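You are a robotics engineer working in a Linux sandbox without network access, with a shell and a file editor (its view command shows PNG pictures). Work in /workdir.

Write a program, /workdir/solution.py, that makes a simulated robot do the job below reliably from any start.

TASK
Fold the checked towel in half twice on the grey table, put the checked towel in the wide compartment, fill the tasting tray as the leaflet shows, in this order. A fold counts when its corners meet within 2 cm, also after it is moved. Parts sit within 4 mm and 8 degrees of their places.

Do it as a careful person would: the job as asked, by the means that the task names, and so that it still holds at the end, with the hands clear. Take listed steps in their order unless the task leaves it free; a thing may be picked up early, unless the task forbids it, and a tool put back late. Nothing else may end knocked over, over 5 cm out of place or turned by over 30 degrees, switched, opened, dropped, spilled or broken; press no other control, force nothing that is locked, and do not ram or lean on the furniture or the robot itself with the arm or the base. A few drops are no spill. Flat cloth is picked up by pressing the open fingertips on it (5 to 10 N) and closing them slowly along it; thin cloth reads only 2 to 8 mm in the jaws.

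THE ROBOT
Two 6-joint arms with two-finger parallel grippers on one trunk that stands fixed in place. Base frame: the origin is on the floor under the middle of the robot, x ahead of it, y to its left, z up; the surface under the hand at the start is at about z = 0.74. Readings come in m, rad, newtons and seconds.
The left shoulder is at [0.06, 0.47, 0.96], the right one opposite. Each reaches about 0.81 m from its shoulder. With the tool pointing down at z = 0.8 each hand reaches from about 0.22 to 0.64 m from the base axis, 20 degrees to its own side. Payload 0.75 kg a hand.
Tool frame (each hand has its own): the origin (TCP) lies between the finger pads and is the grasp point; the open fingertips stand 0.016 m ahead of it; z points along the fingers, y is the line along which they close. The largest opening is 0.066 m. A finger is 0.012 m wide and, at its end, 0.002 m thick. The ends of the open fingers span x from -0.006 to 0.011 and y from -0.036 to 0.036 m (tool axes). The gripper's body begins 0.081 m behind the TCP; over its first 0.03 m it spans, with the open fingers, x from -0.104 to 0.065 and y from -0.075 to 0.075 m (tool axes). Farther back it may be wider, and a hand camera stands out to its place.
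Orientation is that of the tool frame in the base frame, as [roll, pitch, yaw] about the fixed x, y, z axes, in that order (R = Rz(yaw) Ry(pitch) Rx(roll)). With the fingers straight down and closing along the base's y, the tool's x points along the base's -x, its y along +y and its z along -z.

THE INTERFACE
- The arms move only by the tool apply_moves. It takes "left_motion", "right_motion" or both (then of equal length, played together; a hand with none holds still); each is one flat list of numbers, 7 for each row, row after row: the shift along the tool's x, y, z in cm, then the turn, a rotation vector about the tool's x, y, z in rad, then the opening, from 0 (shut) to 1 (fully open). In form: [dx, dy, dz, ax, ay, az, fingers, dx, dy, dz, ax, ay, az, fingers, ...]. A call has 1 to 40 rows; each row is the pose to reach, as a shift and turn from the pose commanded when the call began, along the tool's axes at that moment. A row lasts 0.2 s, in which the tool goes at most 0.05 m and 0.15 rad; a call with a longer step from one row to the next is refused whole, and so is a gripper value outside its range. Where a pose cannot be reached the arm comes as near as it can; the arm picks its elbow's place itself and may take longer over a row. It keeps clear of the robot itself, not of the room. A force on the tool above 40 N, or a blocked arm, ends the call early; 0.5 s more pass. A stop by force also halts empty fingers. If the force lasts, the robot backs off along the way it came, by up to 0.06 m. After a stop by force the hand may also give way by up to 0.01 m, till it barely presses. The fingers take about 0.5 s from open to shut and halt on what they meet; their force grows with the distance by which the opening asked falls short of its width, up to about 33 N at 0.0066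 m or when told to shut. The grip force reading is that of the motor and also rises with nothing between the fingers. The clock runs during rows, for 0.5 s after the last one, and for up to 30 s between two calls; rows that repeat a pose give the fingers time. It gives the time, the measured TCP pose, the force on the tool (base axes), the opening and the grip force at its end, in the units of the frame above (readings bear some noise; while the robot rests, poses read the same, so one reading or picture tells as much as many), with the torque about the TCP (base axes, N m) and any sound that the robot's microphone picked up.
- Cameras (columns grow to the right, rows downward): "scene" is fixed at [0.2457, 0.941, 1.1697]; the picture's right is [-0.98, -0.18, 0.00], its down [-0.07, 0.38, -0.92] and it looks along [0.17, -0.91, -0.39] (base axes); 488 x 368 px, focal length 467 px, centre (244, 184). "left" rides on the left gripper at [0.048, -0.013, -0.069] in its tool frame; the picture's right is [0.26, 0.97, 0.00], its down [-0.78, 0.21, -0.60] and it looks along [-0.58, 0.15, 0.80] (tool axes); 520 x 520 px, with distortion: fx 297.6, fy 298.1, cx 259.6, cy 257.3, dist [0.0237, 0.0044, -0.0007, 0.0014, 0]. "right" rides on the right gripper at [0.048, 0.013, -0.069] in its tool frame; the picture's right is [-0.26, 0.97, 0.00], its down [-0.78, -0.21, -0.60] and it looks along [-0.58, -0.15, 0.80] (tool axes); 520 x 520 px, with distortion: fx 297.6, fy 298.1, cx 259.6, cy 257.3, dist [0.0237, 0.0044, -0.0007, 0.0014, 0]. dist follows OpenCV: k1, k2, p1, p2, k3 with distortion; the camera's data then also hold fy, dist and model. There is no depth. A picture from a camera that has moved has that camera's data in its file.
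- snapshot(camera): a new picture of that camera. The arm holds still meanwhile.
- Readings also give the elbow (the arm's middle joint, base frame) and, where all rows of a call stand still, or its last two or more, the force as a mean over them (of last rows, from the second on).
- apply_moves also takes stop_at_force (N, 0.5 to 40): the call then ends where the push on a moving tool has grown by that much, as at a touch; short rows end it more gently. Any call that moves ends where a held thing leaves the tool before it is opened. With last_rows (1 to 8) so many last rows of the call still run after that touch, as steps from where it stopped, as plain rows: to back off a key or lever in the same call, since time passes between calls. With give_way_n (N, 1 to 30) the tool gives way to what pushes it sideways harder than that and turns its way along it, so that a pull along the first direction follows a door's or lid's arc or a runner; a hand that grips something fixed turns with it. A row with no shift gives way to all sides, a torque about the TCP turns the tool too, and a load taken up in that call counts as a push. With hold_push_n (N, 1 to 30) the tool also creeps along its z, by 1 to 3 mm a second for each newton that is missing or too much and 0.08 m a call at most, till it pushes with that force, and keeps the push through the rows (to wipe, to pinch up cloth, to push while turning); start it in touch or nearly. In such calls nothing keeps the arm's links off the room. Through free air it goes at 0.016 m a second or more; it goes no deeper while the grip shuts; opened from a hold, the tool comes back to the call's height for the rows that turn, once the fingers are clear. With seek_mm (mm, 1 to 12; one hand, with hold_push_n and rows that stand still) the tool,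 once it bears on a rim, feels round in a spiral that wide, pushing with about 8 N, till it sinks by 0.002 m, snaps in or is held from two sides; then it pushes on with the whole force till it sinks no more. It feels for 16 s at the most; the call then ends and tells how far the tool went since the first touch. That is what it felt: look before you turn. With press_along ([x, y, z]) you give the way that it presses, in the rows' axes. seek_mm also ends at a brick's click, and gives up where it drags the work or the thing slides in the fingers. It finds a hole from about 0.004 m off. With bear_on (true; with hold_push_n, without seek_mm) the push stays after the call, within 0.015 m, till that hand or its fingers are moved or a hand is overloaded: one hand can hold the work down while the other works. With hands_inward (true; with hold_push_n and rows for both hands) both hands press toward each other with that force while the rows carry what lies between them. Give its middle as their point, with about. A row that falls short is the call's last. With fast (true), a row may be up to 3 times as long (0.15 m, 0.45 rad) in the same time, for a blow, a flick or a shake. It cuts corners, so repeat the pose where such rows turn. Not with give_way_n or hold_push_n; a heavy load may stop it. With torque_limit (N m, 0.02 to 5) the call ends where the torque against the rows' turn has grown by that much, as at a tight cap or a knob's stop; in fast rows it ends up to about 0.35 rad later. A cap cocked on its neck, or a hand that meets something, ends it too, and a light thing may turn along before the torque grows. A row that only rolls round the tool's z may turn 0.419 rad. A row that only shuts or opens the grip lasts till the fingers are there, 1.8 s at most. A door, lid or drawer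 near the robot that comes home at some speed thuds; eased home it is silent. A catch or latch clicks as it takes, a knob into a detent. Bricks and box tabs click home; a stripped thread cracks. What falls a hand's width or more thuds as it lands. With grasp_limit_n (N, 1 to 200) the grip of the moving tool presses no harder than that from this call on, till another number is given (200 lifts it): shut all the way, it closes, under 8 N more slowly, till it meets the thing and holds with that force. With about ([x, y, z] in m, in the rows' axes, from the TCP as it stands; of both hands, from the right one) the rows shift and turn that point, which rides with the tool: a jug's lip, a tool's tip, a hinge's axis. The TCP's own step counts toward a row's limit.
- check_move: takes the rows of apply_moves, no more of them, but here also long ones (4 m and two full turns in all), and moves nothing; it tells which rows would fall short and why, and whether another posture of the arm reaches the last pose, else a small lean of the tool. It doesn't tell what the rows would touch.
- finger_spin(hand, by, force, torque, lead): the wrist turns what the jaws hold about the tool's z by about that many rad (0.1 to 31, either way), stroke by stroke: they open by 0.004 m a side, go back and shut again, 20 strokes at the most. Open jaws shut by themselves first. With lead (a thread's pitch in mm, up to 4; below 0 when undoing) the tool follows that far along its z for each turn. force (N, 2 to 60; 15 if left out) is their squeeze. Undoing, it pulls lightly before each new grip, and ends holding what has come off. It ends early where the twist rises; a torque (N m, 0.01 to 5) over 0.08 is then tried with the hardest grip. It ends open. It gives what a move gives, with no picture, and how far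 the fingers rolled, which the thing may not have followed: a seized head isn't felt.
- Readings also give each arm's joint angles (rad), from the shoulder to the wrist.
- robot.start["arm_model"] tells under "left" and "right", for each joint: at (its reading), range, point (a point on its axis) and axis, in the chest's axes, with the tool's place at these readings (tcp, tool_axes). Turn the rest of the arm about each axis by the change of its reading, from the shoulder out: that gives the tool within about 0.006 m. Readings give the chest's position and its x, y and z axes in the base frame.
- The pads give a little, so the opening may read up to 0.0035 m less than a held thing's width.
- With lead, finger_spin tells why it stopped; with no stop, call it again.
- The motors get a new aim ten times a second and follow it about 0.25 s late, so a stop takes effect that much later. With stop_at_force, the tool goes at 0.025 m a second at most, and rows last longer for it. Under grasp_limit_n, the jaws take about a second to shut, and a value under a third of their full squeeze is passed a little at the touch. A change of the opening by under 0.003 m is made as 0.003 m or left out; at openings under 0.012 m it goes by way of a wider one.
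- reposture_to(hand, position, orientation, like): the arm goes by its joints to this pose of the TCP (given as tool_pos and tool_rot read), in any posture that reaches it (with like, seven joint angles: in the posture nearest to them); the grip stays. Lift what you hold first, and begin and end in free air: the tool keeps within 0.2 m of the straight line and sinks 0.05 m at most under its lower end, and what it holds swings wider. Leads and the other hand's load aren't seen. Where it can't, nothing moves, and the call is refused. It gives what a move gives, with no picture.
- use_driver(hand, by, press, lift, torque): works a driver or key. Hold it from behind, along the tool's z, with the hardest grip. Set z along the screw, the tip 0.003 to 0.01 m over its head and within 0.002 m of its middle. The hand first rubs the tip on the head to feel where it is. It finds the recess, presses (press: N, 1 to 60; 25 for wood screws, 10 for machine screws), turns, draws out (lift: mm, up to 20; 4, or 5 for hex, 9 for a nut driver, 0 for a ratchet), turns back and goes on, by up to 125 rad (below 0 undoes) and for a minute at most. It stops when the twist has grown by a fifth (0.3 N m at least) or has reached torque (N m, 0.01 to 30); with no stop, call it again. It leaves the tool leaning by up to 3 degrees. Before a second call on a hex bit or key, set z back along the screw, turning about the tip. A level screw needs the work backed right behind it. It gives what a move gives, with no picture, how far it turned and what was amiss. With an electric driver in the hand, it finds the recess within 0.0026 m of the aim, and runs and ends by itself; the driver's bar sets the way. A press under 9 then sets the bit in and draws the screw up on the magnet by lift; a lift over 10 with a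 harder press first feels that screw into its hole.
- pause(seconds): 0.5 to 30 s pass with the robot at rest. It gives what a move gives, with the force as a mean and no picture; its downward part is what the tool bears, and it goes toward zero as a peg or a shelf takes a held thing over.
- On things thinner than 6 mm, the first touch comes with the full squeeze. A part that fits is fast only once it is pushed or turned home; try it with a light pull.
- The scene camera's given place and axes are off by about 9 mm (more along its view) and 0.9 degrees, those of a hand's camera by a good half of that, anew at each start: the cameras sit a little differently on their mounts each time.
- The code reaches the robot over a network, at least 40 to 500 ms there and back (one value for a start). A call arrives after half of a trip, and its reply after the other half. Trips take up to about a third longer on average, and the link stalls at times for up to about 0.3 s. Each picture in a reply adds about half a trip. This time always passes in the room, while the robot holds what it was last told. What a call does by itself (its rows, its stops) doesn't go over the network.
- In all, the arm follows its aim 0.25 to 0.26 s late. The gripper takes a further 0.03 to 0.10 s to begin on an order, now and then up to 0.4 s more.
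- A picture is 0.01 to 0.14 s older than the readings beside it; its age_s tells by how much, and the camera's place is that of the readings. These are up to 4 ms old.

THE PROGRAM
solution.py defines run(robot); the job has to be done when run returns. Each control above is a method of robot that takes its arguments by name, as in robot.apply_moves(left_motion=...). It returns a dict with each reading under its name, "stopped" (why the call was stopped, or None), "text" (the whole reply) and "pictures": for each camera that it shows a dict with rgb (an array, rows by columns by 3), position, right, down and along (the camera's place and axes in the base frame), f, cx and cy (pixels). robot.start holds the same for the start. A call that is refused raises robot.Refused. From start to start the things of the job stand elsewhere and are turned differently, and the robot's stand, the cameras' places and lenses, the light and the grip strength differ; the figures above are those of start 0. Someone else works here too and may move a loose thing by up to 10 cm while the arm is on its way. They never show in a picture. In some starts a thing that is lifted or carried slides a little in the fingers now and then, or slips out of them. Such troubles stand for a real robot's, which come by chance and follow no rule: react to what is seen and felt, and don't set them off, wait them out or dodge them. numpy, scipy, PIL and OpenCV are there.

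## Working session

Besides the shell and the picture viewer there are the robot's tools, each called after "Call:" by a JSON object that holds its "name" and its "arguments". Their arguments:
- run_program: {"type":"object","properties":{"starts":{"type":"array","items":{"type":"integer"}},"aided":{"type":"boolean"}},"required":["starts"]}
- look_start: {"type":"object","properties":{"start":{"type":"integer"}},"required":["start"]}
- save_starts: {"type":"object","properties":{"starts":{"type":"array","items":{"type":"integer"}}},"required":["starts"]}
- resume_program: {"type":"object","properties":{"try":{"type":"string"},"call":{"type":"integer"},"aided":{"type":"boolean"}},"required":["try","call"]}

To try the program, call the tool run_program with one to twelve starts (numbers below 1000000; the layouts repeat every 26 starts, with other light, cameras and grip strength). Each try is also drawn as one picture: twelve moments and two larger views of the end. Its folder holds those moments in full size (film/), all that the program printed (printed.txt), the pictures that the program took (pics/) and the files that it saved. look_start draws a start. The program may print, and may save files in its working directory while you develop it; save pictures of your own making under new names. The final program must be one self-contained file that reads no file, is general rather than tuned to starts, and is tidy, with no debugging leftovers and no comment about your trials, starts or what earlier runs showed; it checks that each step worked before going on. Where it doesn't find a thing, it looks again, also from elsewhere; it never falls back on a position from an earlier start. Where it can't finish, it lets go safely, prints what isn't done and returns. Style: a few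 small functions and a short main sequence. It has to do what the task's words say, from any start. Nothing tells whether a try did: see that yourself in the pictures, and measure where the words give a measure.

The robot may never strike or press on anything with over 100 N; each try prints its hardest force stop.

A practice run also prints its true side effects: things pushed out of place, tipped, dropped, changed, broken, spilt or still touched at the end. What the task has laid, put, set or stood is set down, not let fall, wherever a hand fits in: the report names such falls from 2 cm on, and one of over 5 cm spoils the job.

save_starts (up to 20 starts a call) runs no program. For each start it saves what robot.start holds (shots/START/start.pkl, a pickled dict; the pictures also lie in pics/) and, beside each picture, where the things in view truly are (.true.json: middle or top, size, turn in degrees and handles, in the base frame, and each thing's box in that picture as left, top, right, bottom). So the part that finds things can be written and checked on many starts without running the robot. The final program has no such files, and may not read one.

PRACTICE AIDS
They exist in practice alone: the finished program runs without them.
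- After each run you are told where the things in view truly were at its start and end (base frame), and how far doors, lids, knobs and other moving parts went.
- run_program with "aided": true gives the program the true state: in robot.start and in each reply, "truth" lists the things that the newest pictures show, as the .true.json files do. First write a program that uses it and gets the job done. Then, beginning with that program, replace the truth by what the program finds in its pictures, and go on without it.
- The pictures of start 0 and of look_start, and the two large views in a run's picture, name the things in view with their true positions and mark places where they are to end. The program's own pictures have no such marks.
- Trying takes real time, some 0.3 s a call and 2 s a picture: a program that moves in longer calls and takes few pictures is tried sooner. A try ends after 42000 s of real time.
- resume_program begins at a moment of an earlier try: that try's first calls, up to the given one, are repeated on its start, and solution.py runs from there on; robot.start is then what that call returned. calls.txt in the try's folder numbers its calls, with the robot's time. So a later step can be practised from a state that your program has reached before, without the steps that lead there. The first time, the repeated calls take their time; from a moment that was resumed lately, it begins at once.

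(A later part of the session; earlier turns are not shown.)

```bash
cd /workdir/dev; cat parts/p3_towel.py parts/p4_survey.py parts/p5_checks.py parts/p6_parts.py parts/p7_tray.py; cat fits.py
```

```text
# ---------------------------------------------------------------- the towel

TOWEL = 0.30 + 0.40j      # its length away from the robot and across; places on it are complex numbers as well


def stripes_at(views, sheet, spots, across):
    """How much darker the towel is on these spots of its stripes than `across` from them."""
    contrasts = []
    for view in views:
        clear = view.clear()
        trios = [view.project(np.c_[p.real, p.imag, np.full(len(p), CLOTH)])
                 for p in (sheet(spots + way * across) for way in (0, -1, 1))]
        seen = np.all([inside(clear, pixels) for pixels in trios], 0)
        on, one, other = (view.logs[tuple(np.round(pixels[seen]).astype(int).T[::-1])][:, 0] for pixels in trios)
        contrasts += list(np.minimum(one, other) - on)
    return np.median(contrasts) if contrasts else 0.0


def smooth_map(sources, targets, reach=0.07):
    """A smooth function through the plane that takes the sources to the targets."""
    def mapping(spots):
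        out = []
        for spot in np.ravel(spots):
            gaps = sources - spot
            weights = 1 / (1 + (abs(gaps) / reach) ** 3)
            basis = np.c_[np.ones(len(gaps)), gaps.real, gaps.imag] * weights[:, None]
            out.append(np.linalg.lstsq(basis, targets * weights, rcond=None)[0][0])
        return np.reshape(out, np.shape(spots))
    return mapping


def map_towel(views, keys, places, counts):
    """A function from places on the flat towel (0 is its near right corner) to places on the table."""
    size = np.round(TOWEL / CHECK)
    within = lambda first: ((keys - first).real >= 0) & ((keys - first).real < size.real) & \
                           ((keys - first).imag >= 0) & ((keys - first).imag < size.imag)
    first = max((a + 1j * b for a in set(keys.real) for b in set(keys.imag)), key=lambda f: counts[within(f)].sum())
    good = within(first)
    if len(set(keys[good].real)) < size.real or len(set(keys[good].imag)) < size.imag:
        raise Failed("only a part of the towel is to be seen")
    spots = (keys[good] - first) * CHECK
    sheet, margin = smooth_map(spots, places[good]), 0
    for along, across, length, count in ((1, 1j, TOWEL.real, size.imag), (1j, 1, TOWEL.imag, size.real)):
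        row = across * CHECK * np.arange(1, count - 1)
        before, after = (stripes_at(views, sheet, row + along * beyond, across * CHECK / 2)
                         for beyond in (-CHECK / 2, length - CHECK / 2))
        margin += along * (0.007 if after > before else CHECK - 0.007)
    return smooth_map(spots + margin, places[good])


def survey_towel(arms):
    """Look at the towel from several sides with both hands, calibrate the arms on it, and map it."""
    def look_from(tilt, heading, ahead, aside, z):
        spot = lambda arm: at([centre.real + ahead, centre.imag + arm.side * aside], z)
        move({arm: arm.nearest(pose(aim(tilt, -arm.side * heading), spot(arm))) for arm in arms})
        return [arm.look() for arm in arms]

    centre = 0.45 + 0j
    views = look_from(-15, 0, -0.12, 0.14, 1.0)
    spots = np.concatenate([flat(view.ground(dark_squares(view), CLOTH)) for view in views])
    if len(spots) > 10:
        centre = np.clip(np.median(spots.real), 0.36, 0.54) + 1j * np.clip(np.median(spots.imag), -0.05, 0.05)
    for station in ((-10, -25, -0.10, 0.12, 0.91), (25, 30, -0.08, 0.13, 0.90), (-10, 95, 0.03, 0.22, 0.94),
                    (20, 75, -0.04, 0.36, 0.95), (-20, 30, -0.06, 0.15, 0.93)):
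        views += look_from(*station)
    for arm in arms:
        calibrate_mount([view for view in views if view.arm is arm])
    squares = calibrate_joints(arms, sight_squares(views))
    for arm in arms:
        arm.goal = arm.tool
    for view in views:
        view.update()
    for arm in arms:
        balance_white(arm, views)
    return map_towel(views, *squares), views


CELL = 0.002


def stripe_plan(views, grid):
    """How much darker and bluer than its surroundings each point of the grid looks, and how well it is seen."""
    total, weight = np.zeros((2, *grid.shape[:2]), np.float32)
    for view in views:
        logs = view.plan(grid, view.logs)
        seen = view.plan(grid, view.clear().astype(np.float32)) > 0.99
        if seen.sum() < 100:
            continue
        black = logs.max(2) < np.percentile(logs.max(2)[seen], 70) - 0.85
        wooden = logs[..., 0] - logs[..., 2] > np.median((logs[..., 0] - logs[..., 2])[seen]) + 0.35
        seen = (seen & ~ndimage.binary_dilation(black | wooden, iterations=2)).astype(np.float32)
        blur = lambda image, by: cv2.GaussianBlur(image * seen, (0, 0), by) / (cv2.GaussianBlur(seen, (0, 0), by) + 1e-4)
        tone = logs[..., 2] - 1.5 * logs[..., 0]
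        total += seen * np.clip((blur(tone, 1) - blur(tone, 9)) / 0.15, -1.5, 3)
        weight += seen
    return total / np.maximum(weight, 1), np.minimum(weight, 1)


def find_checks(views, corner, way, span, margin, z, reach=0.03, turns=8, plane=np.eye(4)):
    """Find a flat piece of the towel's pattern near where its `corner` and its direction `way` are expected.

    The piece covers the places corner + way * (a + 1j * b) between the two complex numbers of `span`; a dark square
    lies at a + 1j * b = `margin`. Gives corner, way, and the share of the piece that is seen and fits.
    """
    middle = (span[0] + span[1]) / 2
    half = int(abs(span[1] - middle) / CELL) + 2
    more = int(reach / CELL)
    steps = CELL * np.arange(-half - more, half + more + 1)
    offsets = steps[:, None] + 1j * steps[None]
    places = corner + way * middle + offsets
    stripes, seen = stripe_plan(views, place(plane, np.stack([places.real, places.imag, 0 * places.real + z], -1)))
    stripe = lambda t: np.clip((0.007 - abs((t + CHECK / 2) % CHECK - CHECK / 2)) / 0.005 + 0.5, 0, 1)
    best = (-np.inf,)
    for turned in way * np.exp(1j * np.radians(np.arange(-turns, turns + 0.1, 1.0))):
        own = offsets[more:-more, more:-more] / turned
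        within = (abs(own.real) < abs((span[1] - middle).real)) & (abs(own.imag) < abs((span[1] - middle).imag))
        one, other = stripe((own + middle - margin).real), stripe((own + middle - margin).imag)
        model = (within * (one + other + one * other - 0.64)).astype(np.float32)
        score = cv2.matchTemplate(stripes, model, cv2.TM_CCORR) - 0.3 * cv2.matchTemplate(seen, model ** 2, cv2.TM_CCORR)
        i, j = np.unravel_index(score.argmax(), score.shape)
        found = places[i + half, j + half] - turned * middle, turned, score[i, j] / (0.7 * (model ** 2).sum())
        best = max(best, (score[i, j], found), key=lambda pair: pair[0])
    return best[1]


# ---------------------------------------------------------------- finding the parts

FULL, FRONT, BACK = (0, np.pi), (0, 1.2), (np.pi, 1.7)      # middle and half width of an arc, seen from the camera


class Part:
    """A round thing, made of upright cylinders (radius, from, to) and showing arcs (radius, height, which)."""

    def __init__(self, name, colour, cylinders, arcs, grip=None, sides=None):
        self.name, self.colour, self.cylinders, self.arcs = name, colour, np.array(cylinders), arcs
        self.sides = cylinders if sides is None else sides
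        self.body = self.cylinders[self.cylinders[:, 0] > 0.01]
        self.grip = grip          # how low the fingertips go to take it, and how wide it is there

    def edges(self, frame, eye):
        """Its edges as they appear from `eye`, with its foot at `frame`."""
        x, y, _ = place(np.linalg.inv(frame), eye)
        facing, edges = np.arctan2(y, x), []
        for radius, z, (middle, half) in self.arcs:
            edges.append(circle([0, 0, z], radius, facing + middle, half))
        for radius, low, high in self.sides:
            for angle in facing + np.arccos(min(radius / np.hypot(x, y), 0.9)) * np.array([-1, 1]):
                side = radius * np.cos(angle), radius * np.sin(angle)
                edges.append(segment(at(side, low + 0.003), at(side, high - 0.003), int((high - low) / 0.004)))
        return moved(frame, joined(edges))

    def cover(self, view, frame):
        """Mask of the pixels that it hides."""
        mask = np.zeros(view.rgb.shape[:2], np.uint8)
        for radius, low, high in self.cylinders:
            points = place(frame, np.vstack([circle([0, 0, z], radius + 0.002)[0] for z in (low - 0.002, high + 0.002)]))
            if np.all((points - view.camera[:3, 3]) @ view.camera[:3, 2] > 0.01):
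                cv2.fillConvexPoly(mask, cv2.convexHull(view.project(points).astype(np.int32)), 1)
        return mask > 0


def circle(centre, radius, middle=0.0, half=np.pi):
    count = int(half * (4 + 300 * radius))
    angles = middle + half * ((np.arange(count) + 0.5) * 2 / count - 1)
    cos, sin = np.cos(angles), np.sin(angles)
    return centre + radius * np.c_[cos, sin, 0 * cos], np.c_[-sin, cos, 0 * cos]


def jar(name, colour):
    return Part(name, colour, [(0.0218, 0, 0.05)], [(0.0209, 0.0503, FULL), (0.0212, 0.001, FRONT)], (0.029, 0.044),
                sides=[(0.0218, 0, 0.038)])


# colours: hue in degrees, its spread, least and greatest strength
GREEN, WOOD = (160, 38, 0.075, 9), (62, 8, 0.24, 0.62)
POT = Part("pot", GREEN, [(0.0287, 0, 0.06)], [(0.0261, 0.06, FULL), (0.0285, 0.06, BACK), (0.0285, 0.001, FRONT)],
           (0.033, 0.058))
LID = Part("lid", GREEN, [(0.029, 0.005, 0.008), (0.02, 0.008, 0.014), (0.013, 0.014, 0.026)],
           [(0.029, 0.007, (0, 2.4)), (0.013, 0.0255, FULL), (0.0076, 0.0255, FULL), (0.013, 0.0175, FRONT)],
           (0.0185, 0.026), sides=[])
DIPPER = Part("dipper", WOOD, [(0.0105, 0, 0.03), (0.0043, 0.03, 0.088), (0.0058, 0.092, 0.115)],
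              [(0.0045, 0.1145, BACK)], (0.094, 0.011), sides=[(0.0043, 0.033, 0.085), (0.0058, 0.093, 0.114)])
STAND = Part("dipper's stand", WOOD, [(0.024, 0, 0.005), (0.016, 0.005, 0.03), (0.005, 0.04, 0.12)],
             [(0.024, 0.0038, (0, 2.0)), (0.016, 0.0305, (0, 2.4))], (0.049, 0.009),
             sides=[(0.0043, 0.039, 0.091), (0.0058, 0.099, 0.12)])
JARS = [jar("pale jar", (77, 8, 0.3, 9)), jar("amber jar", (53, 9, 0.48, 9)), jar("dark jar", (38, 13, 0.11, 0.58))]
SURE = 0.45               # least score of an outline that counts as found


def tint(logs):
    """Red against green and yellow against blue, as complex numbers."""
    return logs @ np.array([1 + 0.5j, -1 + 0.5j, -1j], np.complex64)


def balance_white(arm, views):
    grid = table_grid((0.3, -0.2), (0.75, 0.5), TABLE, 0.01)
    arm.grey = complex(*np.median(np.vstack([
        tint(view.plan(grid, view.logs))[inside(view.clear(), view.project(grid))].view(np.float32).reshape(-1, 2)
        for view in views if view.arm is arm]), 0))


def coloured(view, colour):
    """How well each pixel matches a colour, from 0 to 1."""
    hue, spread, least, most = colour
    tints = (tint(view.logs) - view.arm.grey) * np.exp(-1j * np.radians(hue))
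    ramp = lambda ratio: np.clip(3 * ratio - 2, 0, 1)
    return (ramp(abs(tints) / least) * ramp(most / (abs(tints) + 1e-3))
            / (1 + (np.angle(tints, deg=True) / spread) ** 4)).astype(np.float32)


def outline_scores(views, part, feet):
    """How well the part's colour fills its outline, and only that, if it stands on each of these places."""
    images = [np.dstack([coloured(view, part.colour), np.ones(view.rgb.shape[:2], np.float32)]) * view.clear(3)[..., None]
              for view in views]
    radii, heights = np.repeat(part.body[:, 0], 2), part.body[:, 1:].ravel()
    likely = sum(view.plan(feet[:, None] + [[0.008, 0, heights.mean()], [-0.008, 0, heights.mean()]], image)
                 for view, image in zip(views, images))[..., 0].max(1) > 0.3
    scores, ways, total = np.zeros(len(feet)), np.exp(2j * np.pi * np.arange(14) / 14), 0
    for view, image in zip(views, images) if likely.any() else ():
        eye = view.camera[:3, 3]
        scales = (eye[2] - TABLE) / (eye[2] - feet[likely, 2:] - heights)
        centres, sizes = flat(eye) + flat(feet[likely, None] - eye) * scales, radii * scales
        outermost = ((centres[..., None] / ways).real + sizes[..., None]).argmax(1)
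        rim = np.take_along_axis(centres, outermost, 1) + np.take_along_axis(sizes, outermost, 1) * ways
        middle = rim.mean(1, keepdims=True)
        grid = at_height(np.hstack([middle + size * (rim - middle) for size in (0.5, 0.85, 1.2)]), TABLE)
        total = total + view.plan(grid, image).reshape(len(grid), 3, -1, 2).mean(2)
        scores[likely] = (total[..., 0] / (total[..., 1] + 0.15)) @ [0.4, 0.6, -0.9]
    return scores


def locate(views, parts, feet):
    """Those of the parts that the pictures show standing on one of these places, with their poses."""
    scores, found = {part: outline_scores(views, part, feet) for part in parts}, {}
    while scores:
        part = max(scores, key=lambda p: scores[p].max())
        own = scores.pop(part)
        if own.max() > SURE:
            found[part] = upright(feet[own.argmax()])
            scores = {other: score * (norm(feet - feet[own.argmax()]) > 0.04) for other, score in scores.items()}
    return found


def fit_part(view, part, frame, reach, lean=0.0, rise=0.0015, mask=None):
    """The part's pose from its edges, within `reach` and `rise` of `frame`; and the share of them that fit."""
    mask, eye = view.clear(3) if mask is None else mask, view.camera[:3, 3]
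    cell = norm(frame[:3, 3] - eye) / 150
    steps = lambda span: cell * np.arange(-int(max(span, 0) / cell), int(max(span, 0) / cell) + 1)
    shifts = np.stack(np.meshgrid(steps(reach), steps(reach), steps(2 * rise - 0.003)), -1).reshape(-1, 3)
    start = shifts[view.sweep(part.edges(frame, eye), shifts, mask, 1.5).argmax()]
    pivot = [0, 0, part.cylinders[-1, 2] / 2]
    posed = lambda five: pose(turn([*five[3:], 0]) @ frame[:3, :3], place(frame, pivot) + five[:3], pivot)
    five, share = view.fit(lambda five: part.edges(posed(five), eye), np.r_[start, 0, 0],
                           [0.003, 0.003, rise] + [lean + 1e-4] * 2, (6, 4, 3, 2), mask)
    return posed(five), share


# ---------------------------------------------------------------- finding the tray

# The tray's frame lies on the table under its middle, with the row of holes along x on its left.
BLOCK, FLOOR, ROW = 0.022, 0.008, 0.1001     # heights of the block with the holes and of their floor; y of the row
HOLES = [(0.1058, 0.0301), (0.0408, 0.0233), (-0.0252, 0.0233), (-0.0911, 0.0233)]      # x and radius
LABELS = [0.008, -0.0582, -0.1243]           # x of the label before each jar's hole


def rectangle(low, high, z):
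    corners = [at(corner, z) for corner in (low, (high[0], low[1]), high, (low[0], high[1]))]
    return [segment(one, other, int(norm(other - one) / 0.007)) for one, other in zip(corners, np.roll(corners, 1, 0))]


def tray_edges():
    edges = [circle([x, ROW, BLOCK], radius) for x, radius in HOLES] + rectangle((-0.145, 0.058), (0.145, 0.148), BLOCK)
    for x in LABELS:
        edges += rectangle((x - 0.0075, ROW - 0.0371), (x + 0.0075, ROW + 0.0371), BLOCK)
    return joined(edges)


def fit_tray(view, tray, reach, mask=None, spread=0.003):
    """The tray's pose from the edges of its block, within `reach` of the one given; and the share that fit."""
    mask, edges = view.clear(3) if mask is None else mask, tray_edges()
    shifts = table_grid((-reach, -reach), (reach + 1e-4, reach + 1e-4), 0, 0.001).reshape(-1, 3)
    start = shifts[view.sweep(moved(tray, edges), shifts, mask, 2.0).argmax()]
    pivot = np.array([np.clip(place(np.linalg.inv(tray), view.tool[:3, 3])[0], -0.1, 0.1), ROW, BLOCK])
    posed = lambda six: pose(turn(six[:3]) @ tray[:3, :3], place(tray, pivot) + six[3:], pivot)
    six, share = view.fit(lambda six: moved(posed(six), edges), np.r_[0, 0, 0, start],
                          [spread, spread, 5 * spread, 0.003, 0.003, 0.002], (8, 6, 4, 3, 2), mask)
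    return posed(six), share


def find_tray(views, things=()):
    """Search the table's right side for the tray."""
    wood = lambda view: coloured(view, (60, 22, 0.2, 9))
    grid = table_grid((0.1, -0.65), (0.85, 0.0), TABLE + BLOCK, 0.005)
    seen = [view.plan(grid, np.dstack([wood(view), np.ones_like(wood(view))]) * view.clear()[..., None]) for view in views]
    vote = (2 * sum(seen)[..., 0] - sum(seen)[..., 1]) / (sum(seen)[..., 1] + 0.1)
    best = (-np.inf,)
    for yaw in np.radians(np.arange(-15, 16, 1.5)):
        own = table_grid((-0.18, -0.18), (0.181, 0.181), 0, 0.005) @ turn(yaw * UP)
        beyond = np.maximum(abs(own[..., 0]) - 0.145, own[..., 1] - 0.148)
        model = np.where(beyond < 0, 1.0, -1.0) * (own[..., 1] > 0.06) * (beyond < 0.025)
        score = cv2.filter2D(vote, -1, model, borderType=cv2.BORDER_CONSTANT)
        best = max(best, (score.max(), pose(turn(yaw * UP), at(grid.reshape(-1, 3)[score.argmax()], TABLE))),
                   key=lambda pair: pair[0])
    row = place(best[1], tray_edges()[0])
    shown = sorted(views, key=lambda view: -inside(view.clear(), view.project(row)).mean() / norm(view.camera[:3, 3] - row.mean(0)))
    tray, share = max((fit_tray(view, best[1], 0.012, spread=0.008) for view in shown[:3]), key=lambda pair: pair[1])
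    if share < 0.55:
        raise Failed("the tray is not to be seen")
    return levelled(tray, [0, ROW, BLOCK])


def levelled(frame, point):
    """The pose set level on the table, with its `point` staying over the same place."""
    yaw = np.arctan2(frame[1, 0], frame[0, 0])
    return pose(turn(yaw * UP), at(place(frame, point), TABLE + point[2]), point)
"""fits.py RUN start:n ... : pictures with the fitted outlines (red after, blue before)"""
import sys; from replay import *; from vw import sheet
P={p.name:p for p in (POT,LID,DIPPER,STAND,*JARS)}
def fits(d):
    log,arms,views=replay(d); V={v.n:v for v in views}
    return log,V,kept(log,'fit')
def draw(v,F):
    im=np.ascontiguousarray((255*(v.rgb/255.)**.7).astype(np.uint8))
    for f in F:
        for k,c in(('before',(0,120,255)),('after',(255,0,0))):
            e=P[f['part']].edges(f[k],v.camera[:3,3])[0] if f['part'] else place(f[k],tray_edges()[0])
            for p in v.project(e): cv2.circle(im,tuple(map(int,np.clip(np.round(p*8),-9999,9999))),10,c,-1,cv2.LINE_AA,3)
    return im[::-1,::-1]
if __name__=='__main__':
    ims=[]; C={}
    for a in sys.argv[2:]:
        s,n=a.split(':')
        if s not in C: C={s:fits(f'{sys.argv[1]}_start{s}')}
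        log,V,F=C[s]; im=np.ascontiguousarray(draw(V[int(n)],[f for f in F if f['n']==int(n)])); cv2.putText(im,a,(5,20),0,.7,(255,255,0),2); ims.append(im)
    sheet(ims,3 if len(ims)>4 else 2)
```

```bash
cd /workdir
ls runs | grep 022; for s in 12 16; do echo "=== $s"; cut -c1-170 runs/022_start$s/out.txt | head -70; done
```

```text
022_start12
022_start13
022_start14
022_start15
022_start16
022_start17
022_start18
022_start19
022_start3
022_start5
022_start6
022_start9
=== 12
12 22:10:23
   looked 24 left [('pot', [705.0, 280.0, 740.0]), ('pale jar', [355.0, 435.0, 740.0]), ('lid', [480.0, 355.0, 740.0]), ('dark jar', [340.0, 315.0, 740.0]), ("dipper's st
   close l 27 d [4.6, 1.1, 1.8] lean [0.0, -0.0] 0.76
   close l 29 d [-0.1, -0.2, 0.4] lean [0.0, -0.0] 0.60
   shut 31 0.0568 30.3 [-16.3, 5.0, 1.7]
   set 34 [2.6, -0.9, 2.1] [-3.8, 6.2, 4.4]
   close r 39 d [-0.7, 3.2, 0.3] lean [0.0, 0.0] 0.66
   close r 41 d [0.0, -0.1, 0.4] lean [0.0, 0.0] 0.70
   shut 44 0.0573 30.1 [-1.7, -2.1, 2.8]
   held r 47 d [-0.0, 0.3, 0.3] lean [1.2, -0.9] 0.84
   sight r 47 d [0.5, -1.0, -1.6] lean [0.0, -0.0] 0.93
   held r 49 d [-0.0, 0.2, 0.1] lean [-0.6, -0.7] 0.80
   sight r 49 d [-0.2, 0.1, -0.1] lean [0.1, -0.0] 1.00
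   over 51 [0.3, 0.6, 3.3] [-0.5, -0.4, 0.7]
   in 52 [-0.1, 0.1, -8.4] [0.3, 0.3, 3.1]
   down 53 [0.4, 0.9, 0.4] [-6.8, -3.6, 5.5]
   seated r 56 d [-0.6, 0.6, -0.1] lean [1.5, -0.2] 0.87
done pot 57 74.2 ([516.0, -254.0, 778.0], 0)
   close l 59 d [2.9, -1.6, 0.8] lean [-0.0, -0.0] 0.98
   close l 61 d [0.0, -0.0, 1.0] lean [-0.0, -0.0] 0.92
   shut 63 0.008 7.7 [-5.8, 3.5, 3.9]
   held l 66 d [3.6, -0.2, 0.2] lean [-1.7, -0.2] 0.61
   close r 68 d [-4.0, -0.4, 1.2] lean [-0.9, -0.4] 0.89
   close r 70 d [-0.1, -0.2, -0.7] lean [-0.9, -0.5] 0.87
   shut 72 0.0106 29.0 [-5.9, -7.6, 0.8]
   held r 77 d [2.0, -0.2, -1.5] lean [-0.1, -0.8] 0.94
   sight r 77 d [1.0, 0.1, -1.0] lean [-0.0, -0.0] 0.75
   held r 79 d [1.4, -0.4, -0.8] lean [0.2, 0.3] 0.94
   sight r 79 d [0.3, 0.1, -0.7] lean [-0.0, -0.0] 1.00
   down 82 [3.7, 1.2, 2.6] [0.2, 0.4, 7.8]
   seated r 85 d [0.0, 1.0, 1.2] lean [0.2, -0.1] 0.72
done dipper 86 126.3 ([517.0, -254.0, 811.0], 0)
   close l 88 d [-4.9, -1.8, 1.5] lean [-0.0, 0.0] 0.68
   close l 90 d [-0.3, 0.0, 0.7] lean [-0.0, -0.0] 0.77
   shut 92 0.0239 30.3 [-4.5, 1.6, 2.8]
   set 95 [4.2, -3.2, 3.4] [-4.2, 6.6, 5.0]
   close r 100 d [-0.4, 0.4, 1.5] lean [-0.0, -0.0] 0.67
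   close r 102 d [-0.3, -0.6, 0.6] lean [0.0, -0.0] 0.70
   shut 104 0.0251 31.0 [-4.2, -4.2, 3.0]
   held r 107 d [0.3, 0.4, -0.3] lean [0.3, -0.7] 0.73
   sight r 107 d [0.3, -0.2, 0.7] lean [0.5, -0.4] 0.68
   held r 109 d [0.1, 0.1, -0.1] lean [-0.1, -0.5] 0.71
   sight r 109 d [-0.2, 0.4, 0.5] lean [0.8, -0.7] 0.69
   over 112 [0.4, 0.2, 2.7] [8.4, 4.6, -2.0]
   in 113 [0.4, 0.5, -2.0] [-0.5, -0.5, 2.4]
FAIL the lid has met a rim 114 166.1 ([517.0, -254.0, 877.0], 1)
   held r 116 d [-0.0, -0.0, 0.1] lean [-0.7, -0.1] 0.70
   sight r 116 d [-4.4, -5.5, -0.0] lean [0.4, -1.1] 0.27
FAIL the tray is not where it was seen 117 167.8 ([516.0, -208.0, 898.0], 1)
   looked 123 right [('pale jar', [355.0, 435.0, 740.0]), ('dark jar', [340.0, 315.0, 740.0]), ("dipper's stand", [655.0, 165.0, 740.0]), ('amber jar', [565.0, 395.0, 740
   held r 125 d [0.2, -0.0, -0.1] lean [0.1, -0.3] 0.69
   sight r 125 d [-3.8, -5.2, 0.0] lean [-0.0, -0.1] 0.27
FAIL the tray is not where it was seen 126 180.1 ([515.0, -209.0, 893.0], 1)
   looked 132 right [('pale jar', [355.0, 435.0, 740.0]), ('dark jar', [340.0, 315.0, 740.0]), ("dipper's stand", [655.0, 165.0, 740.0]), ('amber jar', [565.0, 395.0, 740
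   held r 134 d [0.5, -0.0, -0.1] lean [-0.0, -0.4] 0.70
   sight r 134 d [-4.3, -5.0, -0.0] lean [-0.5, -0.4] 0.33
FAIL the tray is not where it was seen 135 192.7 ([516.0, -210.0, 896.0], 1)
   looked 141 right [('pale jar', [355.0, 435.0, 740.0]), ('dark jar', [340.0, 315.0, 740.0]), ("dipper's stand", [655.0, 165.0, 740.0]), ('amber jar', [565.0, 395.0, 740
   held r 143 d [0.2, -0.1, -0.1] lean [0.5, -0.4] 0.71
   sight r 143 d [-4.6, -4.5, -0.0] lean [0.2, 0.2] 0.24
FAIL the tray is not where it was seen 144 205.0 ([513.0, -209.0, 894.0], 1)
   looked 150 right [('pale jar', [355.0, 435.0, 740.0]), ('dark jar', [340.0, 315.0, 740.0]), ("dipper's stand", [655.0, 165.0, 740.0]), ('amber jar', [565.0, 395.0, 740
   held r 152 d [0.1, 0.0, -0.0] lean [0.3, -0.5] 0.70
   sight r 152 d [-4.5, -3.9, -0.0] lean [-0.1, 0.1] 0.44
FAIL the tray is not where it was seen 153 217.7 ([515.0, -209.0, 894.0], 1)
   looked 159 right [('pale jar', [355.0, 435.0, 740.0]), ('dark jar', [340.0, 315.0, 740.0]), ("dipper's stand", [655.0, 165.0, 740.0]), ('amber jar', [565.0, 395.0, 740
   held r 161 d [0.5, -0.1, -0.3] lean [-1.5, 0.1] 0.65
   sight r 161 d [-3.8, -5.5, -0.0] lean [-0.1, -0.0] 0.24
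FAIL the tray is not where it was seen 162 230.1 ([514.0, -208.0, 895.0], 2)
   looked 168 right [('pale jar', [355.0, 435.0, 740.0]), ('dark jar', [340.0, 315.0, 740.0]), ("dipper's stand", [655.0, 165.0, 740.0]), ('amber jar', [565.0, 395.0, 740
=== 16
16 22:10:59
   looked 24 left [('pale jar', [685.0, 450.0, 740.0]), ('pot', [340.0, 290.0, 740.0]), ('lid', [470.0, 315.0, 740.0]), ('amber jar', [395.0, 490.0, 740.0]), ("dipper's s
   close l 27 d [-1.0, -0.8, 0.3] lean [0.0, -0.0] 0.64
   close l 29 d [-0.1, -0.1, 0.5] lean [0.0, -0.0] 0.57
   shut 32 0.0561 32.4 [4.9, -2.9, -0.1]
   set 35 [4.2, -2.7, 4.5] [1.3, -1.7, 4.7]
   close r 40 d [2.5, 1.4, 1.8] lean [0.0, 0.0] 0.69
   close r 42 d [-0.6, 0.0, 0.4] lean [0.0, 0.0] 0.60
   shut 44 0.057 31.8 [-2.9, -3.4, 2.1]
   held r 47 d [0.3, -2.1, 0.4] lean [0.8, -1.0] 0.75
   sight r 47 d [-0.1, -2.0, -1.3] lean [0.0, -0.0] 0.97
   held r 49 d [-0.2, 0.3, 0.1] lean [-0.4, -0.6] 0.74
   sight r 49 d [-0.0, 1.3, 0.6] lean [0.0, -0.0] 1.00
   over 51 [-0.1, 0.4, 2.3] [-6.7, -4.3, 0.3]
   in 52 [-0.5, 0.8, -6.5] [0.2, 0.1, 2.8]
   down 53 [-0.6, 0.6, 0.5] [-7.8, -4.3, 3.5]
   seated r 56 d [-1.4, 0.7, -0.1] lean [2.0, -0.4] 0.78
done pot 57 84.3 ([516.0, -254.0, 778.0], 0)
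   close l 59 d [0.7, 0.6, 1.8] lean [-0.0, -0.0] 0.82
   close l 61 d [-1.8, 1.2, 1.4] lean [-0.0, -0.0] 0.84
   shut 63 0.0072 25.1 [-5.3, 3.3, 2.9]
   held l 66 d [0.7, -1.9, 3.1] lean [-1.1, -0.5] 0.64
   close r 68 d [2.1, -1.1, 1.1] lean [-1.8, -0.8] 0.82
   close r 70 d [0.0, -0.2, -0.3] lean [-1.8, -0.8] 0.84
   shut 75 0.0105 29.5 [4.5, 4.5, 0.3]
   held r 80 d [1.0, -1.2, -1.9] lean [0.3, -1.2] 0.94
   sight r 80 d [1.2, -0.2, -0.8] lean [0.0, -0.0] 0.83
   held r 82 d [-0.3, -0.2, -0.2] lean [0.3, 0.3] 0.97
   sight r 82 d [-0.6, 0.3, -0.2] lean [0.0, -0.0] 0.95
   down 88 [1.8, 2.0, 1.7] [-0.6, -0.1, 7.1]
   seated r 91 d [0.1, 0.0, 0.5] lean [-0.2, 0.4] 0.68
done dipper 92 145.0 ([516.0, -254.0, 811.0], 0)
   close l 94 d [-1.4, -0.0, 2.7] lean [-0.0, -0.0] 0.63
   close l 96 d [-0.1, 0.2, 0.4] lean [-0.0, -0.0] 0.68
   shut 98 0.0249 32.6 [-4.1, 1.3, 1.8]
FAIL stopped in row 7 (left hand): the held thing left the tool; the commanded pose is now the measured one 101 158.8 ([463.0, 222.0, 755.0], 0)
   looked 109 left [('pale jar', [685.0, 450.0, 740.0]), ('amber jar', [395.0, 490.0, 740.0]), ("dipper's stand", [675.0, 165.0, 740.0]), ('dark jar', [320.0, 410.0, 740.
   close l 112 d [-2.5, 2.0, 1.8] lean [-0.0, 0.0] 0.40
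   close l 114 d [-1.1, 0.6, 3.0] lean [-0.0, 0.0] 0.63
   shut 116 0.0249 32.4 [-5.0, 2.8, 2.3]
   set 119 [4.9, -1.5, 3.4] [-1.5, 5.2, 7.5]
   close r 124 d [2.7, 0.9, 1.4] lean [-0.0, -0.0] 0.43
   close r 126 d [-1.2, -1.4, 1.9] lean [-0.0, -0.0] 0.66
   shut 128 0.0243 33.1 [-4.2, -5.8, 1.4]
   held r 131 d [0.3, -0.0, -0.1] lean [0.3, -1.1] 0.70
   sight r 131 d [0.1, 0.5, 0.9] lean [0.8, -0.4] 0.61
   held r 133 d [-0.1, -0.0, 0.1] lean [-0.2, -0.3] 0.72
   sight r 133 d [-5.4, -6.5, 0.4] lean [1.4, -0.6] 0.53
   over 134 [-1.1, -0.6, 2.9] [9.7, 4.4, -2.6]
   in 135 [1.9, 0.7, 0.6] [0.0, 0.1, 4.3]
FAIL the lid has met a rim 136 217.1 ([513.0, -260.0, 881.0], 1)
   held r 138 d [0.1, 0.1, -0.1] lean [-1.0, -0.5] 0.73
   sight r 138 d [0.7, -2.2, 0.0] lean [0.7, -1.3] 0.51
   held r 140 d [-0.1, -0.1, 0.1] lean [0.8, 0.7] 0.76
   sight r 140 d [-6.5, -3.1, 0.0] lean [1.1, -1.1] 0.32
   over 143 [-0.9, -0.2, 3.0] [-7.2, -3.9, -0.4]
   in 144 [3.9, 3.5, 0.5] [0.2, -0.5, 9.0]
FAIL the lid has met a rim 145 227.1 ([515.0, -259.0, 881.0], 1)
   held r 147 d [-0.0, -0.0, -0.0] lean [0.1, 0.3] 0.69
   sight r 147 d [-5.4, 5.0, -0.2] lean [0.3, -1.8] 0.47
   held r 149 d [-0.0, 0.0, 0.0] lean [0.7, 0.3] 0.72
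   sight r 149 d [-6.1, -5.4, 0.0] lean [0.2, -1.9] 0.29
   over 153 [0.4, 0.6, 3.7] [-0.7, 1.2, 2.5]
   in 154 [3.1, 2.5, -1.2] [0.9, 0.9, 8.0]
FAIL the lid has met a rim 155 238.2 ([510.0, -255.0, 879.0], 14)
   held r 157 d [2.4, -0.6, -1.0] lean [0.3, 0.2] 0.38
   held r 157 d [2.4, -0.6, -1.2] lean [0.7, 0.4] 0.41
   sight r 157 d [-4.7, 5.9, 0.6] lean [0.6, -1.8] 0.53
   held r 159 d [2.5, -0.6, -1.1] lean [-0.4, 0.9] 0.38
   held r 159 d [2.0, -0.6, -2.4] lean [3.2, 2.4] 0.42
```

```bash
cd /workdir/dev; time python3 fits.py 022 12:107 12:109 12:116 16:131 16:133 16:140
```

```text
real	0m2.308s
user	0m1.881s
sys	0m0.443s
```

View /workdir/dev/m.png

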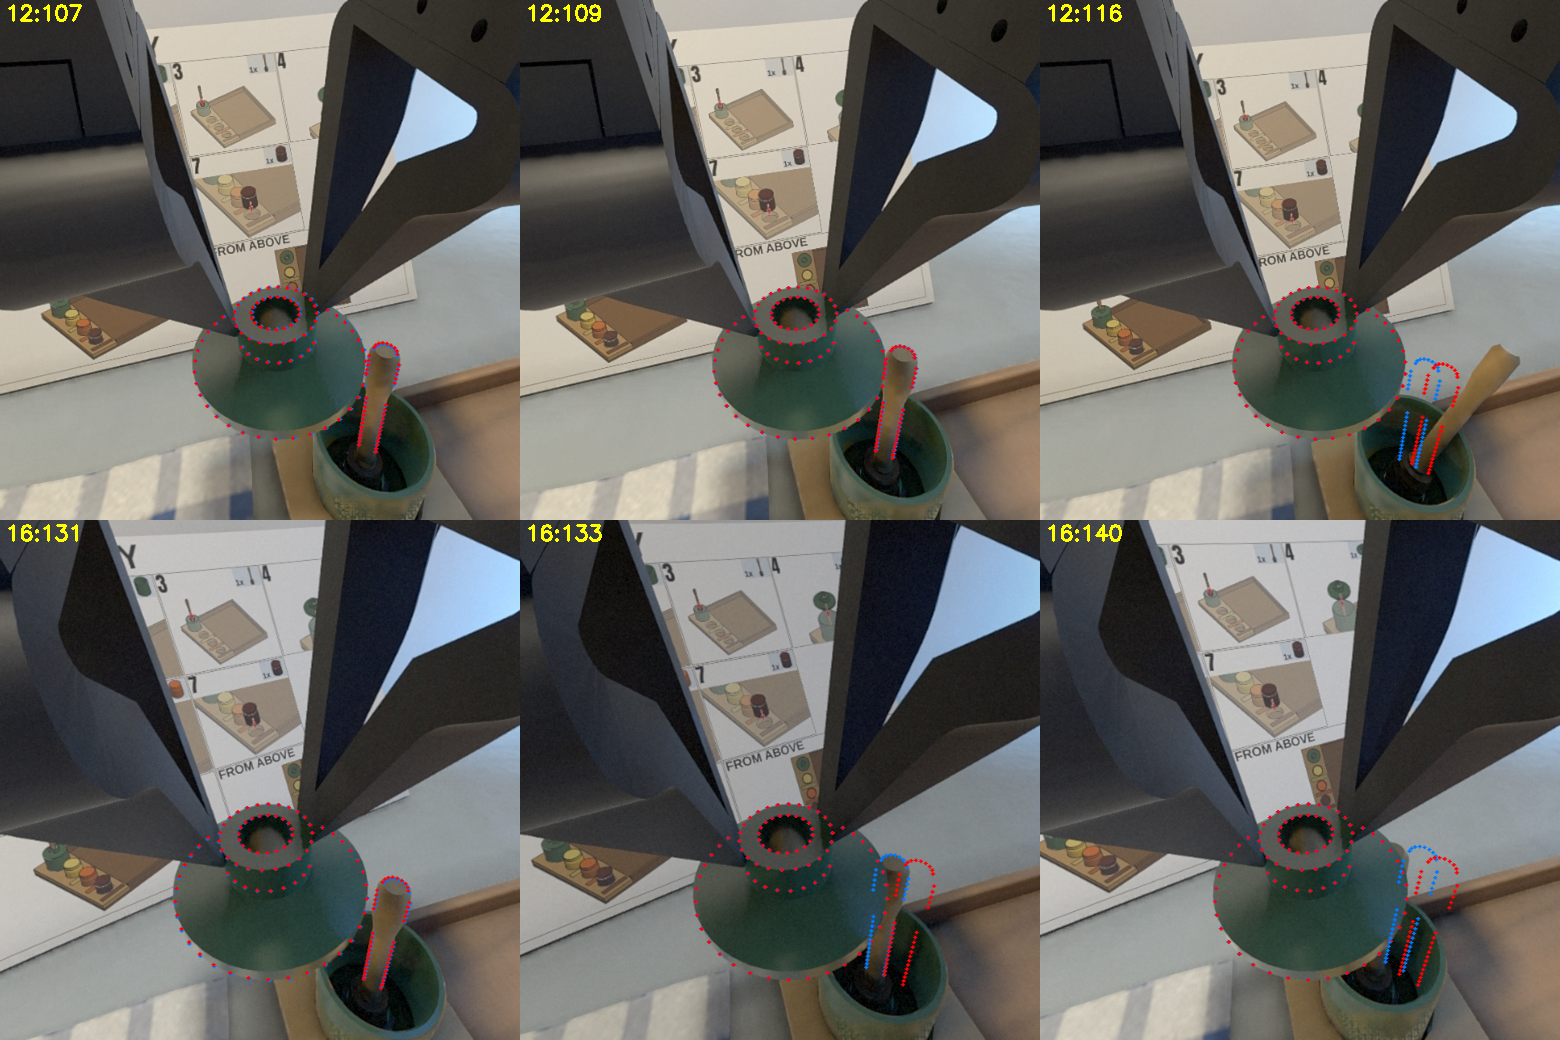

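```bash
cd /workdir; for s in 3 5 6 9 13 14 15 17 18 19; do echo "=== $s"; grep -E "over|  in |down|FAIL|done|Error|sight" runs/022_start$s/out.txt | cut -c1-120 | head -16; done
```

```text
=== 3
   sight r 46 d [1.2, 0.0, -0.8] lean [0.0, -0.0] 0.96
   sight r 48 d [0.0, 0.1, 0.5] lean [0.0, 0.0] 1.00
   over 50 [0.6, 0.2, 2.8] [2.1, 0.8, 2.3]
   in 51 [-1.6, -0.5, -8.5] [-3.3, -0.9, 1.8]
   down 52 [-0.7, -0.1, 0.1] [-4.9, -1.9, 7.1]
done pot 56 90.3 ([565.0, -255.0, 778.0], 0)
   sight r 77 d [-0.8, -0.8, -1.3] lean [0.0, -0.0] 0.56
   sight r 79 d [0.4, 0.2, -0.6] lean [0.0, -0.0] 0.86
   down 84 [2.5, 1.4, 1.6] [1.5, 0.6, 5.3]
done dipper 88 152.0 ([565.0, -254.0, 811.0], 0)
=== 5
   sight r 46 d [0.8, -0.5, 0.0] lean [-0.0, 0.0] 0.91
   sight r 48 d [0.1, 0.4, 0.2] lean [-0.0, 0.0] 1.00
   over 53 [1.6, 0.6, 2.8] [2.3, 1.2, -3.7]
   in 54 [0.9, -0.7, -6.3] [1.2, 1.1, 1.7]
   down 55 [1.5, -0.2, -0.0] [-0.5, 0.0, 6.4]
done pot 59 83.5 ([568.0, -306.0, 778.0], 0)
   sight r 80 d [2.7, -1.2, -1.6] lean [-0.0, -0.0] 0.62
   sight r 82 d [2.8, -0.7, -0.0] lean [0.0, -0.0] 0.34
   down 88 [1.8, 1.6, 1.6] [0.6, 0.8, 4.1]
done dipper 92 137.1 ([568.0, -305.0, 811.0], 0)
   sight r 113 d [0.2, 0.1, 0.1] lean [0.3, 0.3] 0.71
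   sight r 115 d [0.0, 0.1, 0.1] lean [0.2, 0.4] 0.76
   over 120 [0.3, 0.4, 3.4] [0.6, 0.8, -3.6]
   in 121 [3.1, -0.5, 0.8] [1.6, 0.2, 2.9]
FAIL the lid has met a rim 122 183.5 ([572.0, -307.0, 879.0], 0)
   sight r 124 d [-5.5, -6.0, -0.0] lean [-0.7, -0.4] 0.31
=== 6
   sight r 46 d [0.5, 0.4, 0.5] lean [0.0, -0.0] 0.91
   sight r 48 d [-0.5, -0.7, -0.1] lean [0.0, 0.0] 0.97
   over 53 [0.1, -0.6, 3.4] [9.1, 3.2, -5.2]
   in 54 [3.4, 0.6, 1.8] [1.5, 0.7, 1.6]
    trace("FAIL", str(trouble))
    r.snapshot(camera='scene'); keep(tag, 0); part = a[0] if tag == 'done' else getattr(r, 'part', POT); t = r.thing(NAM
AttributeError: 'function' object has no attribute 'name'
=== 9
   sight r 47 d [-0.2, 0.8, 1.4] lean [0.0, 0.0] 0.94
   sight r 49 d [0.2, -0.1, 0.3] lean [-0.0, 0.0] 1.00
   over 51 [-0.1, 1.0, 3.2] [-6.8, -3.6, -2.4]
   in 52 [3.0, 0.3, 0.9] [2.2, 0.5, 2.5]
    trace("FAIL", str(trouble))
    r.snapshot(camera='scene'); keep(tag, 0); part = a[0] if tag == 'done' else getattr(r, 'part', POT); t = r.thing(NAM
AttributeError: 'function' object has no attribute 'name'
=== 13
   sight r 48 d [0.7, 1.4, 3.4] lean [-0.0, 0.0] 0.98
   sight r 50 d [-0.2, 0.2, 0.2] lean [-0.0, 0.1] 0.97
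   over 53 [-0.5, 0.3, 3.7] [12.4, 5.1, -5.1]
   in 54 [1.8, 1.7, 0.4] [0.2, -0.2, 2.3]
    trace("FAIL", str(trouble))
    r.snapshot(camera='scene'); keep(tag, 0); part = a[0] if tag == 'done' else getattr(r, 'part', POT); t = r.thing(NAM
AttributeError: 'function' object has no attribute 'name'
=== 14
   sight r 46 d [0.4, -1.1, -0.8] lean [0.0, -0.0] 0.96
   sight r 48 d [0.4, 0.3, 0.4] lean [0.0, -0.0] 0.95
   over 53 [-0.8, -0.1, 1.7] [6.1, 3.8, -4.1]
   in 54 [1.1, 0.8, -1.6] [-3.3, -0.8, 7.3]
    trace("FAIL", str(trouble))
    r.snapshot(camera='scene'); keep(tag, 0); part = a[0] if tag == 'done' else getattr(r, 'part', POT); t = r.thing(NAM
AttributeError: 'function' object has no attribute 'name'
=== 15
   sight r 46 d [0.6, 0.3, 1.1] lean [-0.0, 0.0] 1.00
   sight r 48 d [-0.1, -0.0, 0.5] lean [-0.0, 0.0] 1.00
   over 50 [-0.8, -0.1, 2.4] [-7.4, -5.6, 0.2]
   in 51 [1.5, 0.5, -2.3] [-4.3, -1.2, 9.9]
    trace("FAIL", str(trouble))
    r.snapshot(camera='scene'); keep(tag, 0); part = a[0] if tag == 'done' else getattr(r, 'part', POT); t = r.thing(NAM
AttributeError: 'function' object has no attribute 'name'
=== 17
   sight r 46 d [0.3, -1.1, -0.8] lean [-0.0, 0.0] 0.95
   sight r 48 d [-0.4, 0.9, 0.5] lean [-0.0, 0.0] 0.94
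   over 50 [-0.4, 0.4, 3.6] [1.4, 0.5, 1.0]
   in 51 [-1.0, 0.0, -6.6] [1.7, 0.9, 1.9]
   down 52 [-0.3, 0.3, 0.7] [1.3, 0.7, 6.0]
done pot 56 77.2 ([566.0, -305.0, 778.0], 0)
   sight r 79 d [0.3, -0.1, -0.7] lean [-0.0, -0.0] 0.75
   sight r 81 d [0.5, -0.2, -0.7] lean [-0.0, -0.0] 0.96
   down 83 [2.5, 0.6, 2.3] [0.3, 1.4, 8.4]
done dipper 87 131.8 ([566.0, -305.0, 811.0], 0)
   sight r 109 d [0.4, 0.0, 0.5] lean [0.4, -0.5] 0.70
   sight r 111 d [-0.8, 0.1, 0.7] lean [0.9, -0.8] 0.62
   over 113 [0.5, 0.3, 2.8] [11.9, 4.2, -2.3]
   in 114 [0.9, -0.2, -1.9] [1.7, 0.6, 2.8]
FAIL the lid has met a rim 115 171.1 ([567.0, -305.0, 878.0], 1)
   sight r 117 d [-3.9, -5.1, -0.0] lean [0.8, -0.9] 0.31
=== 18
   sight r 46 d [0.2, -0.5, -0.2] lean [-0.0, 0.0] 0.96
   sight r 48 d [0.1, 0.4, 0.7] lean [-0.0, 0.0] 0.91
   over 53 [0.8, 0.6, 2.2] [2.2, 1.9, -3.5]
   in 54 [-0.6, 0.3, -5.3] [0.2, 0.0, 2.0]
   down 55 [0.1, 0.0, 0.5] [0.7, 0.0, 1.9]
done pot 59 86.7 ([516.0, -255.0, 778.0], 0)
   sight r 79 d [1.4, -0.9, -1.8] lean [0.0, -0.0] 0.78
   sight r 81 d [0.3, 0.7, -0.3] lean [0.0, -0.0] 0.91
   down 87 [2.8, 1.1, 3.6] [-0.4, 1.0, 4.7]
   down 88 [4.5, 1.5, 3.5] [3.8, 2.4, 6.8]
done dipper 92 146.8 ([516.0, -255.0, 811.0], 0)
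   sight r 113 d [-1.1, -0.1, 1.1] lean [0.3, -0.6] 0.67
   sight r 115 d [-0.3, 0.5, 0.6] lean [0.8, -1.1] 0.82
   over 118 [-0.5, 0.1, 3.4] [2.5, 1.7, -4.7]
   in 119 [2.3, 0.9, -1.2] [1.6, 1.3, 2.2]
FAIL the lid has met a rim 120 194.3 ([519.0, -254.0, 878.0], 1)
=== 19
   sight r 46 d [0.5, -1.2, -0.9] lean [-0.0, -0.0] 0.96
   sight r 48 d [0.4, 1.0, 0.4] lean [0.0, -0.0] 0.96
   over 51 [0.5, 0.1, 2.5] [4.5, 2.7, 0.0]
   in 52 [-0.5, 0.3, -4.0] [-3.0, -1.4, 2.7]
   down 53 [-0.7, 0.4, 0.9] [-6.1, -2.6, 2.2]
done pot 57 80.9 ([616.0, -254.0, 778.0], 0)
   sight r 77 d [0.7, -0.7, -0.9] lean [-0.0, -0.0] 0.80
   sight r 79 d [2.9, -6.3, -0.2] lean [-0.0, -0.0] 0.29
   down 85 [1.9, 0.1, 4.6] [0.9, 0.7, 5.2]
   down 86 [-0.5, -0.6, 1.0] [3.5, 1.0, 2.9]
FAIL the dipper is not where it was seen 92 141.1 ([585.0, -286.0, 769.0], 78)
FAIL the dipper's stand is not where it was seen 95 146.4 ([585.0, -286.0, 769.0], 78)
FAIL the dipper's stand is not where it was seen 107 169.0 ([585.0, -286.0, 769.0], 78)
FAIL the dipper's stand is not where it was seen 119 191.4 ([585.0, -286.0, 769.0], 78)
FAIL the dipper's stand is not where it was seen 131 213.9 ([585.0, -286.0, 769.0], 78)
FAIL the dipper's stand is not where it was seen 143 236.3 ([585.0, -286.0, 769.0], 78)
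```

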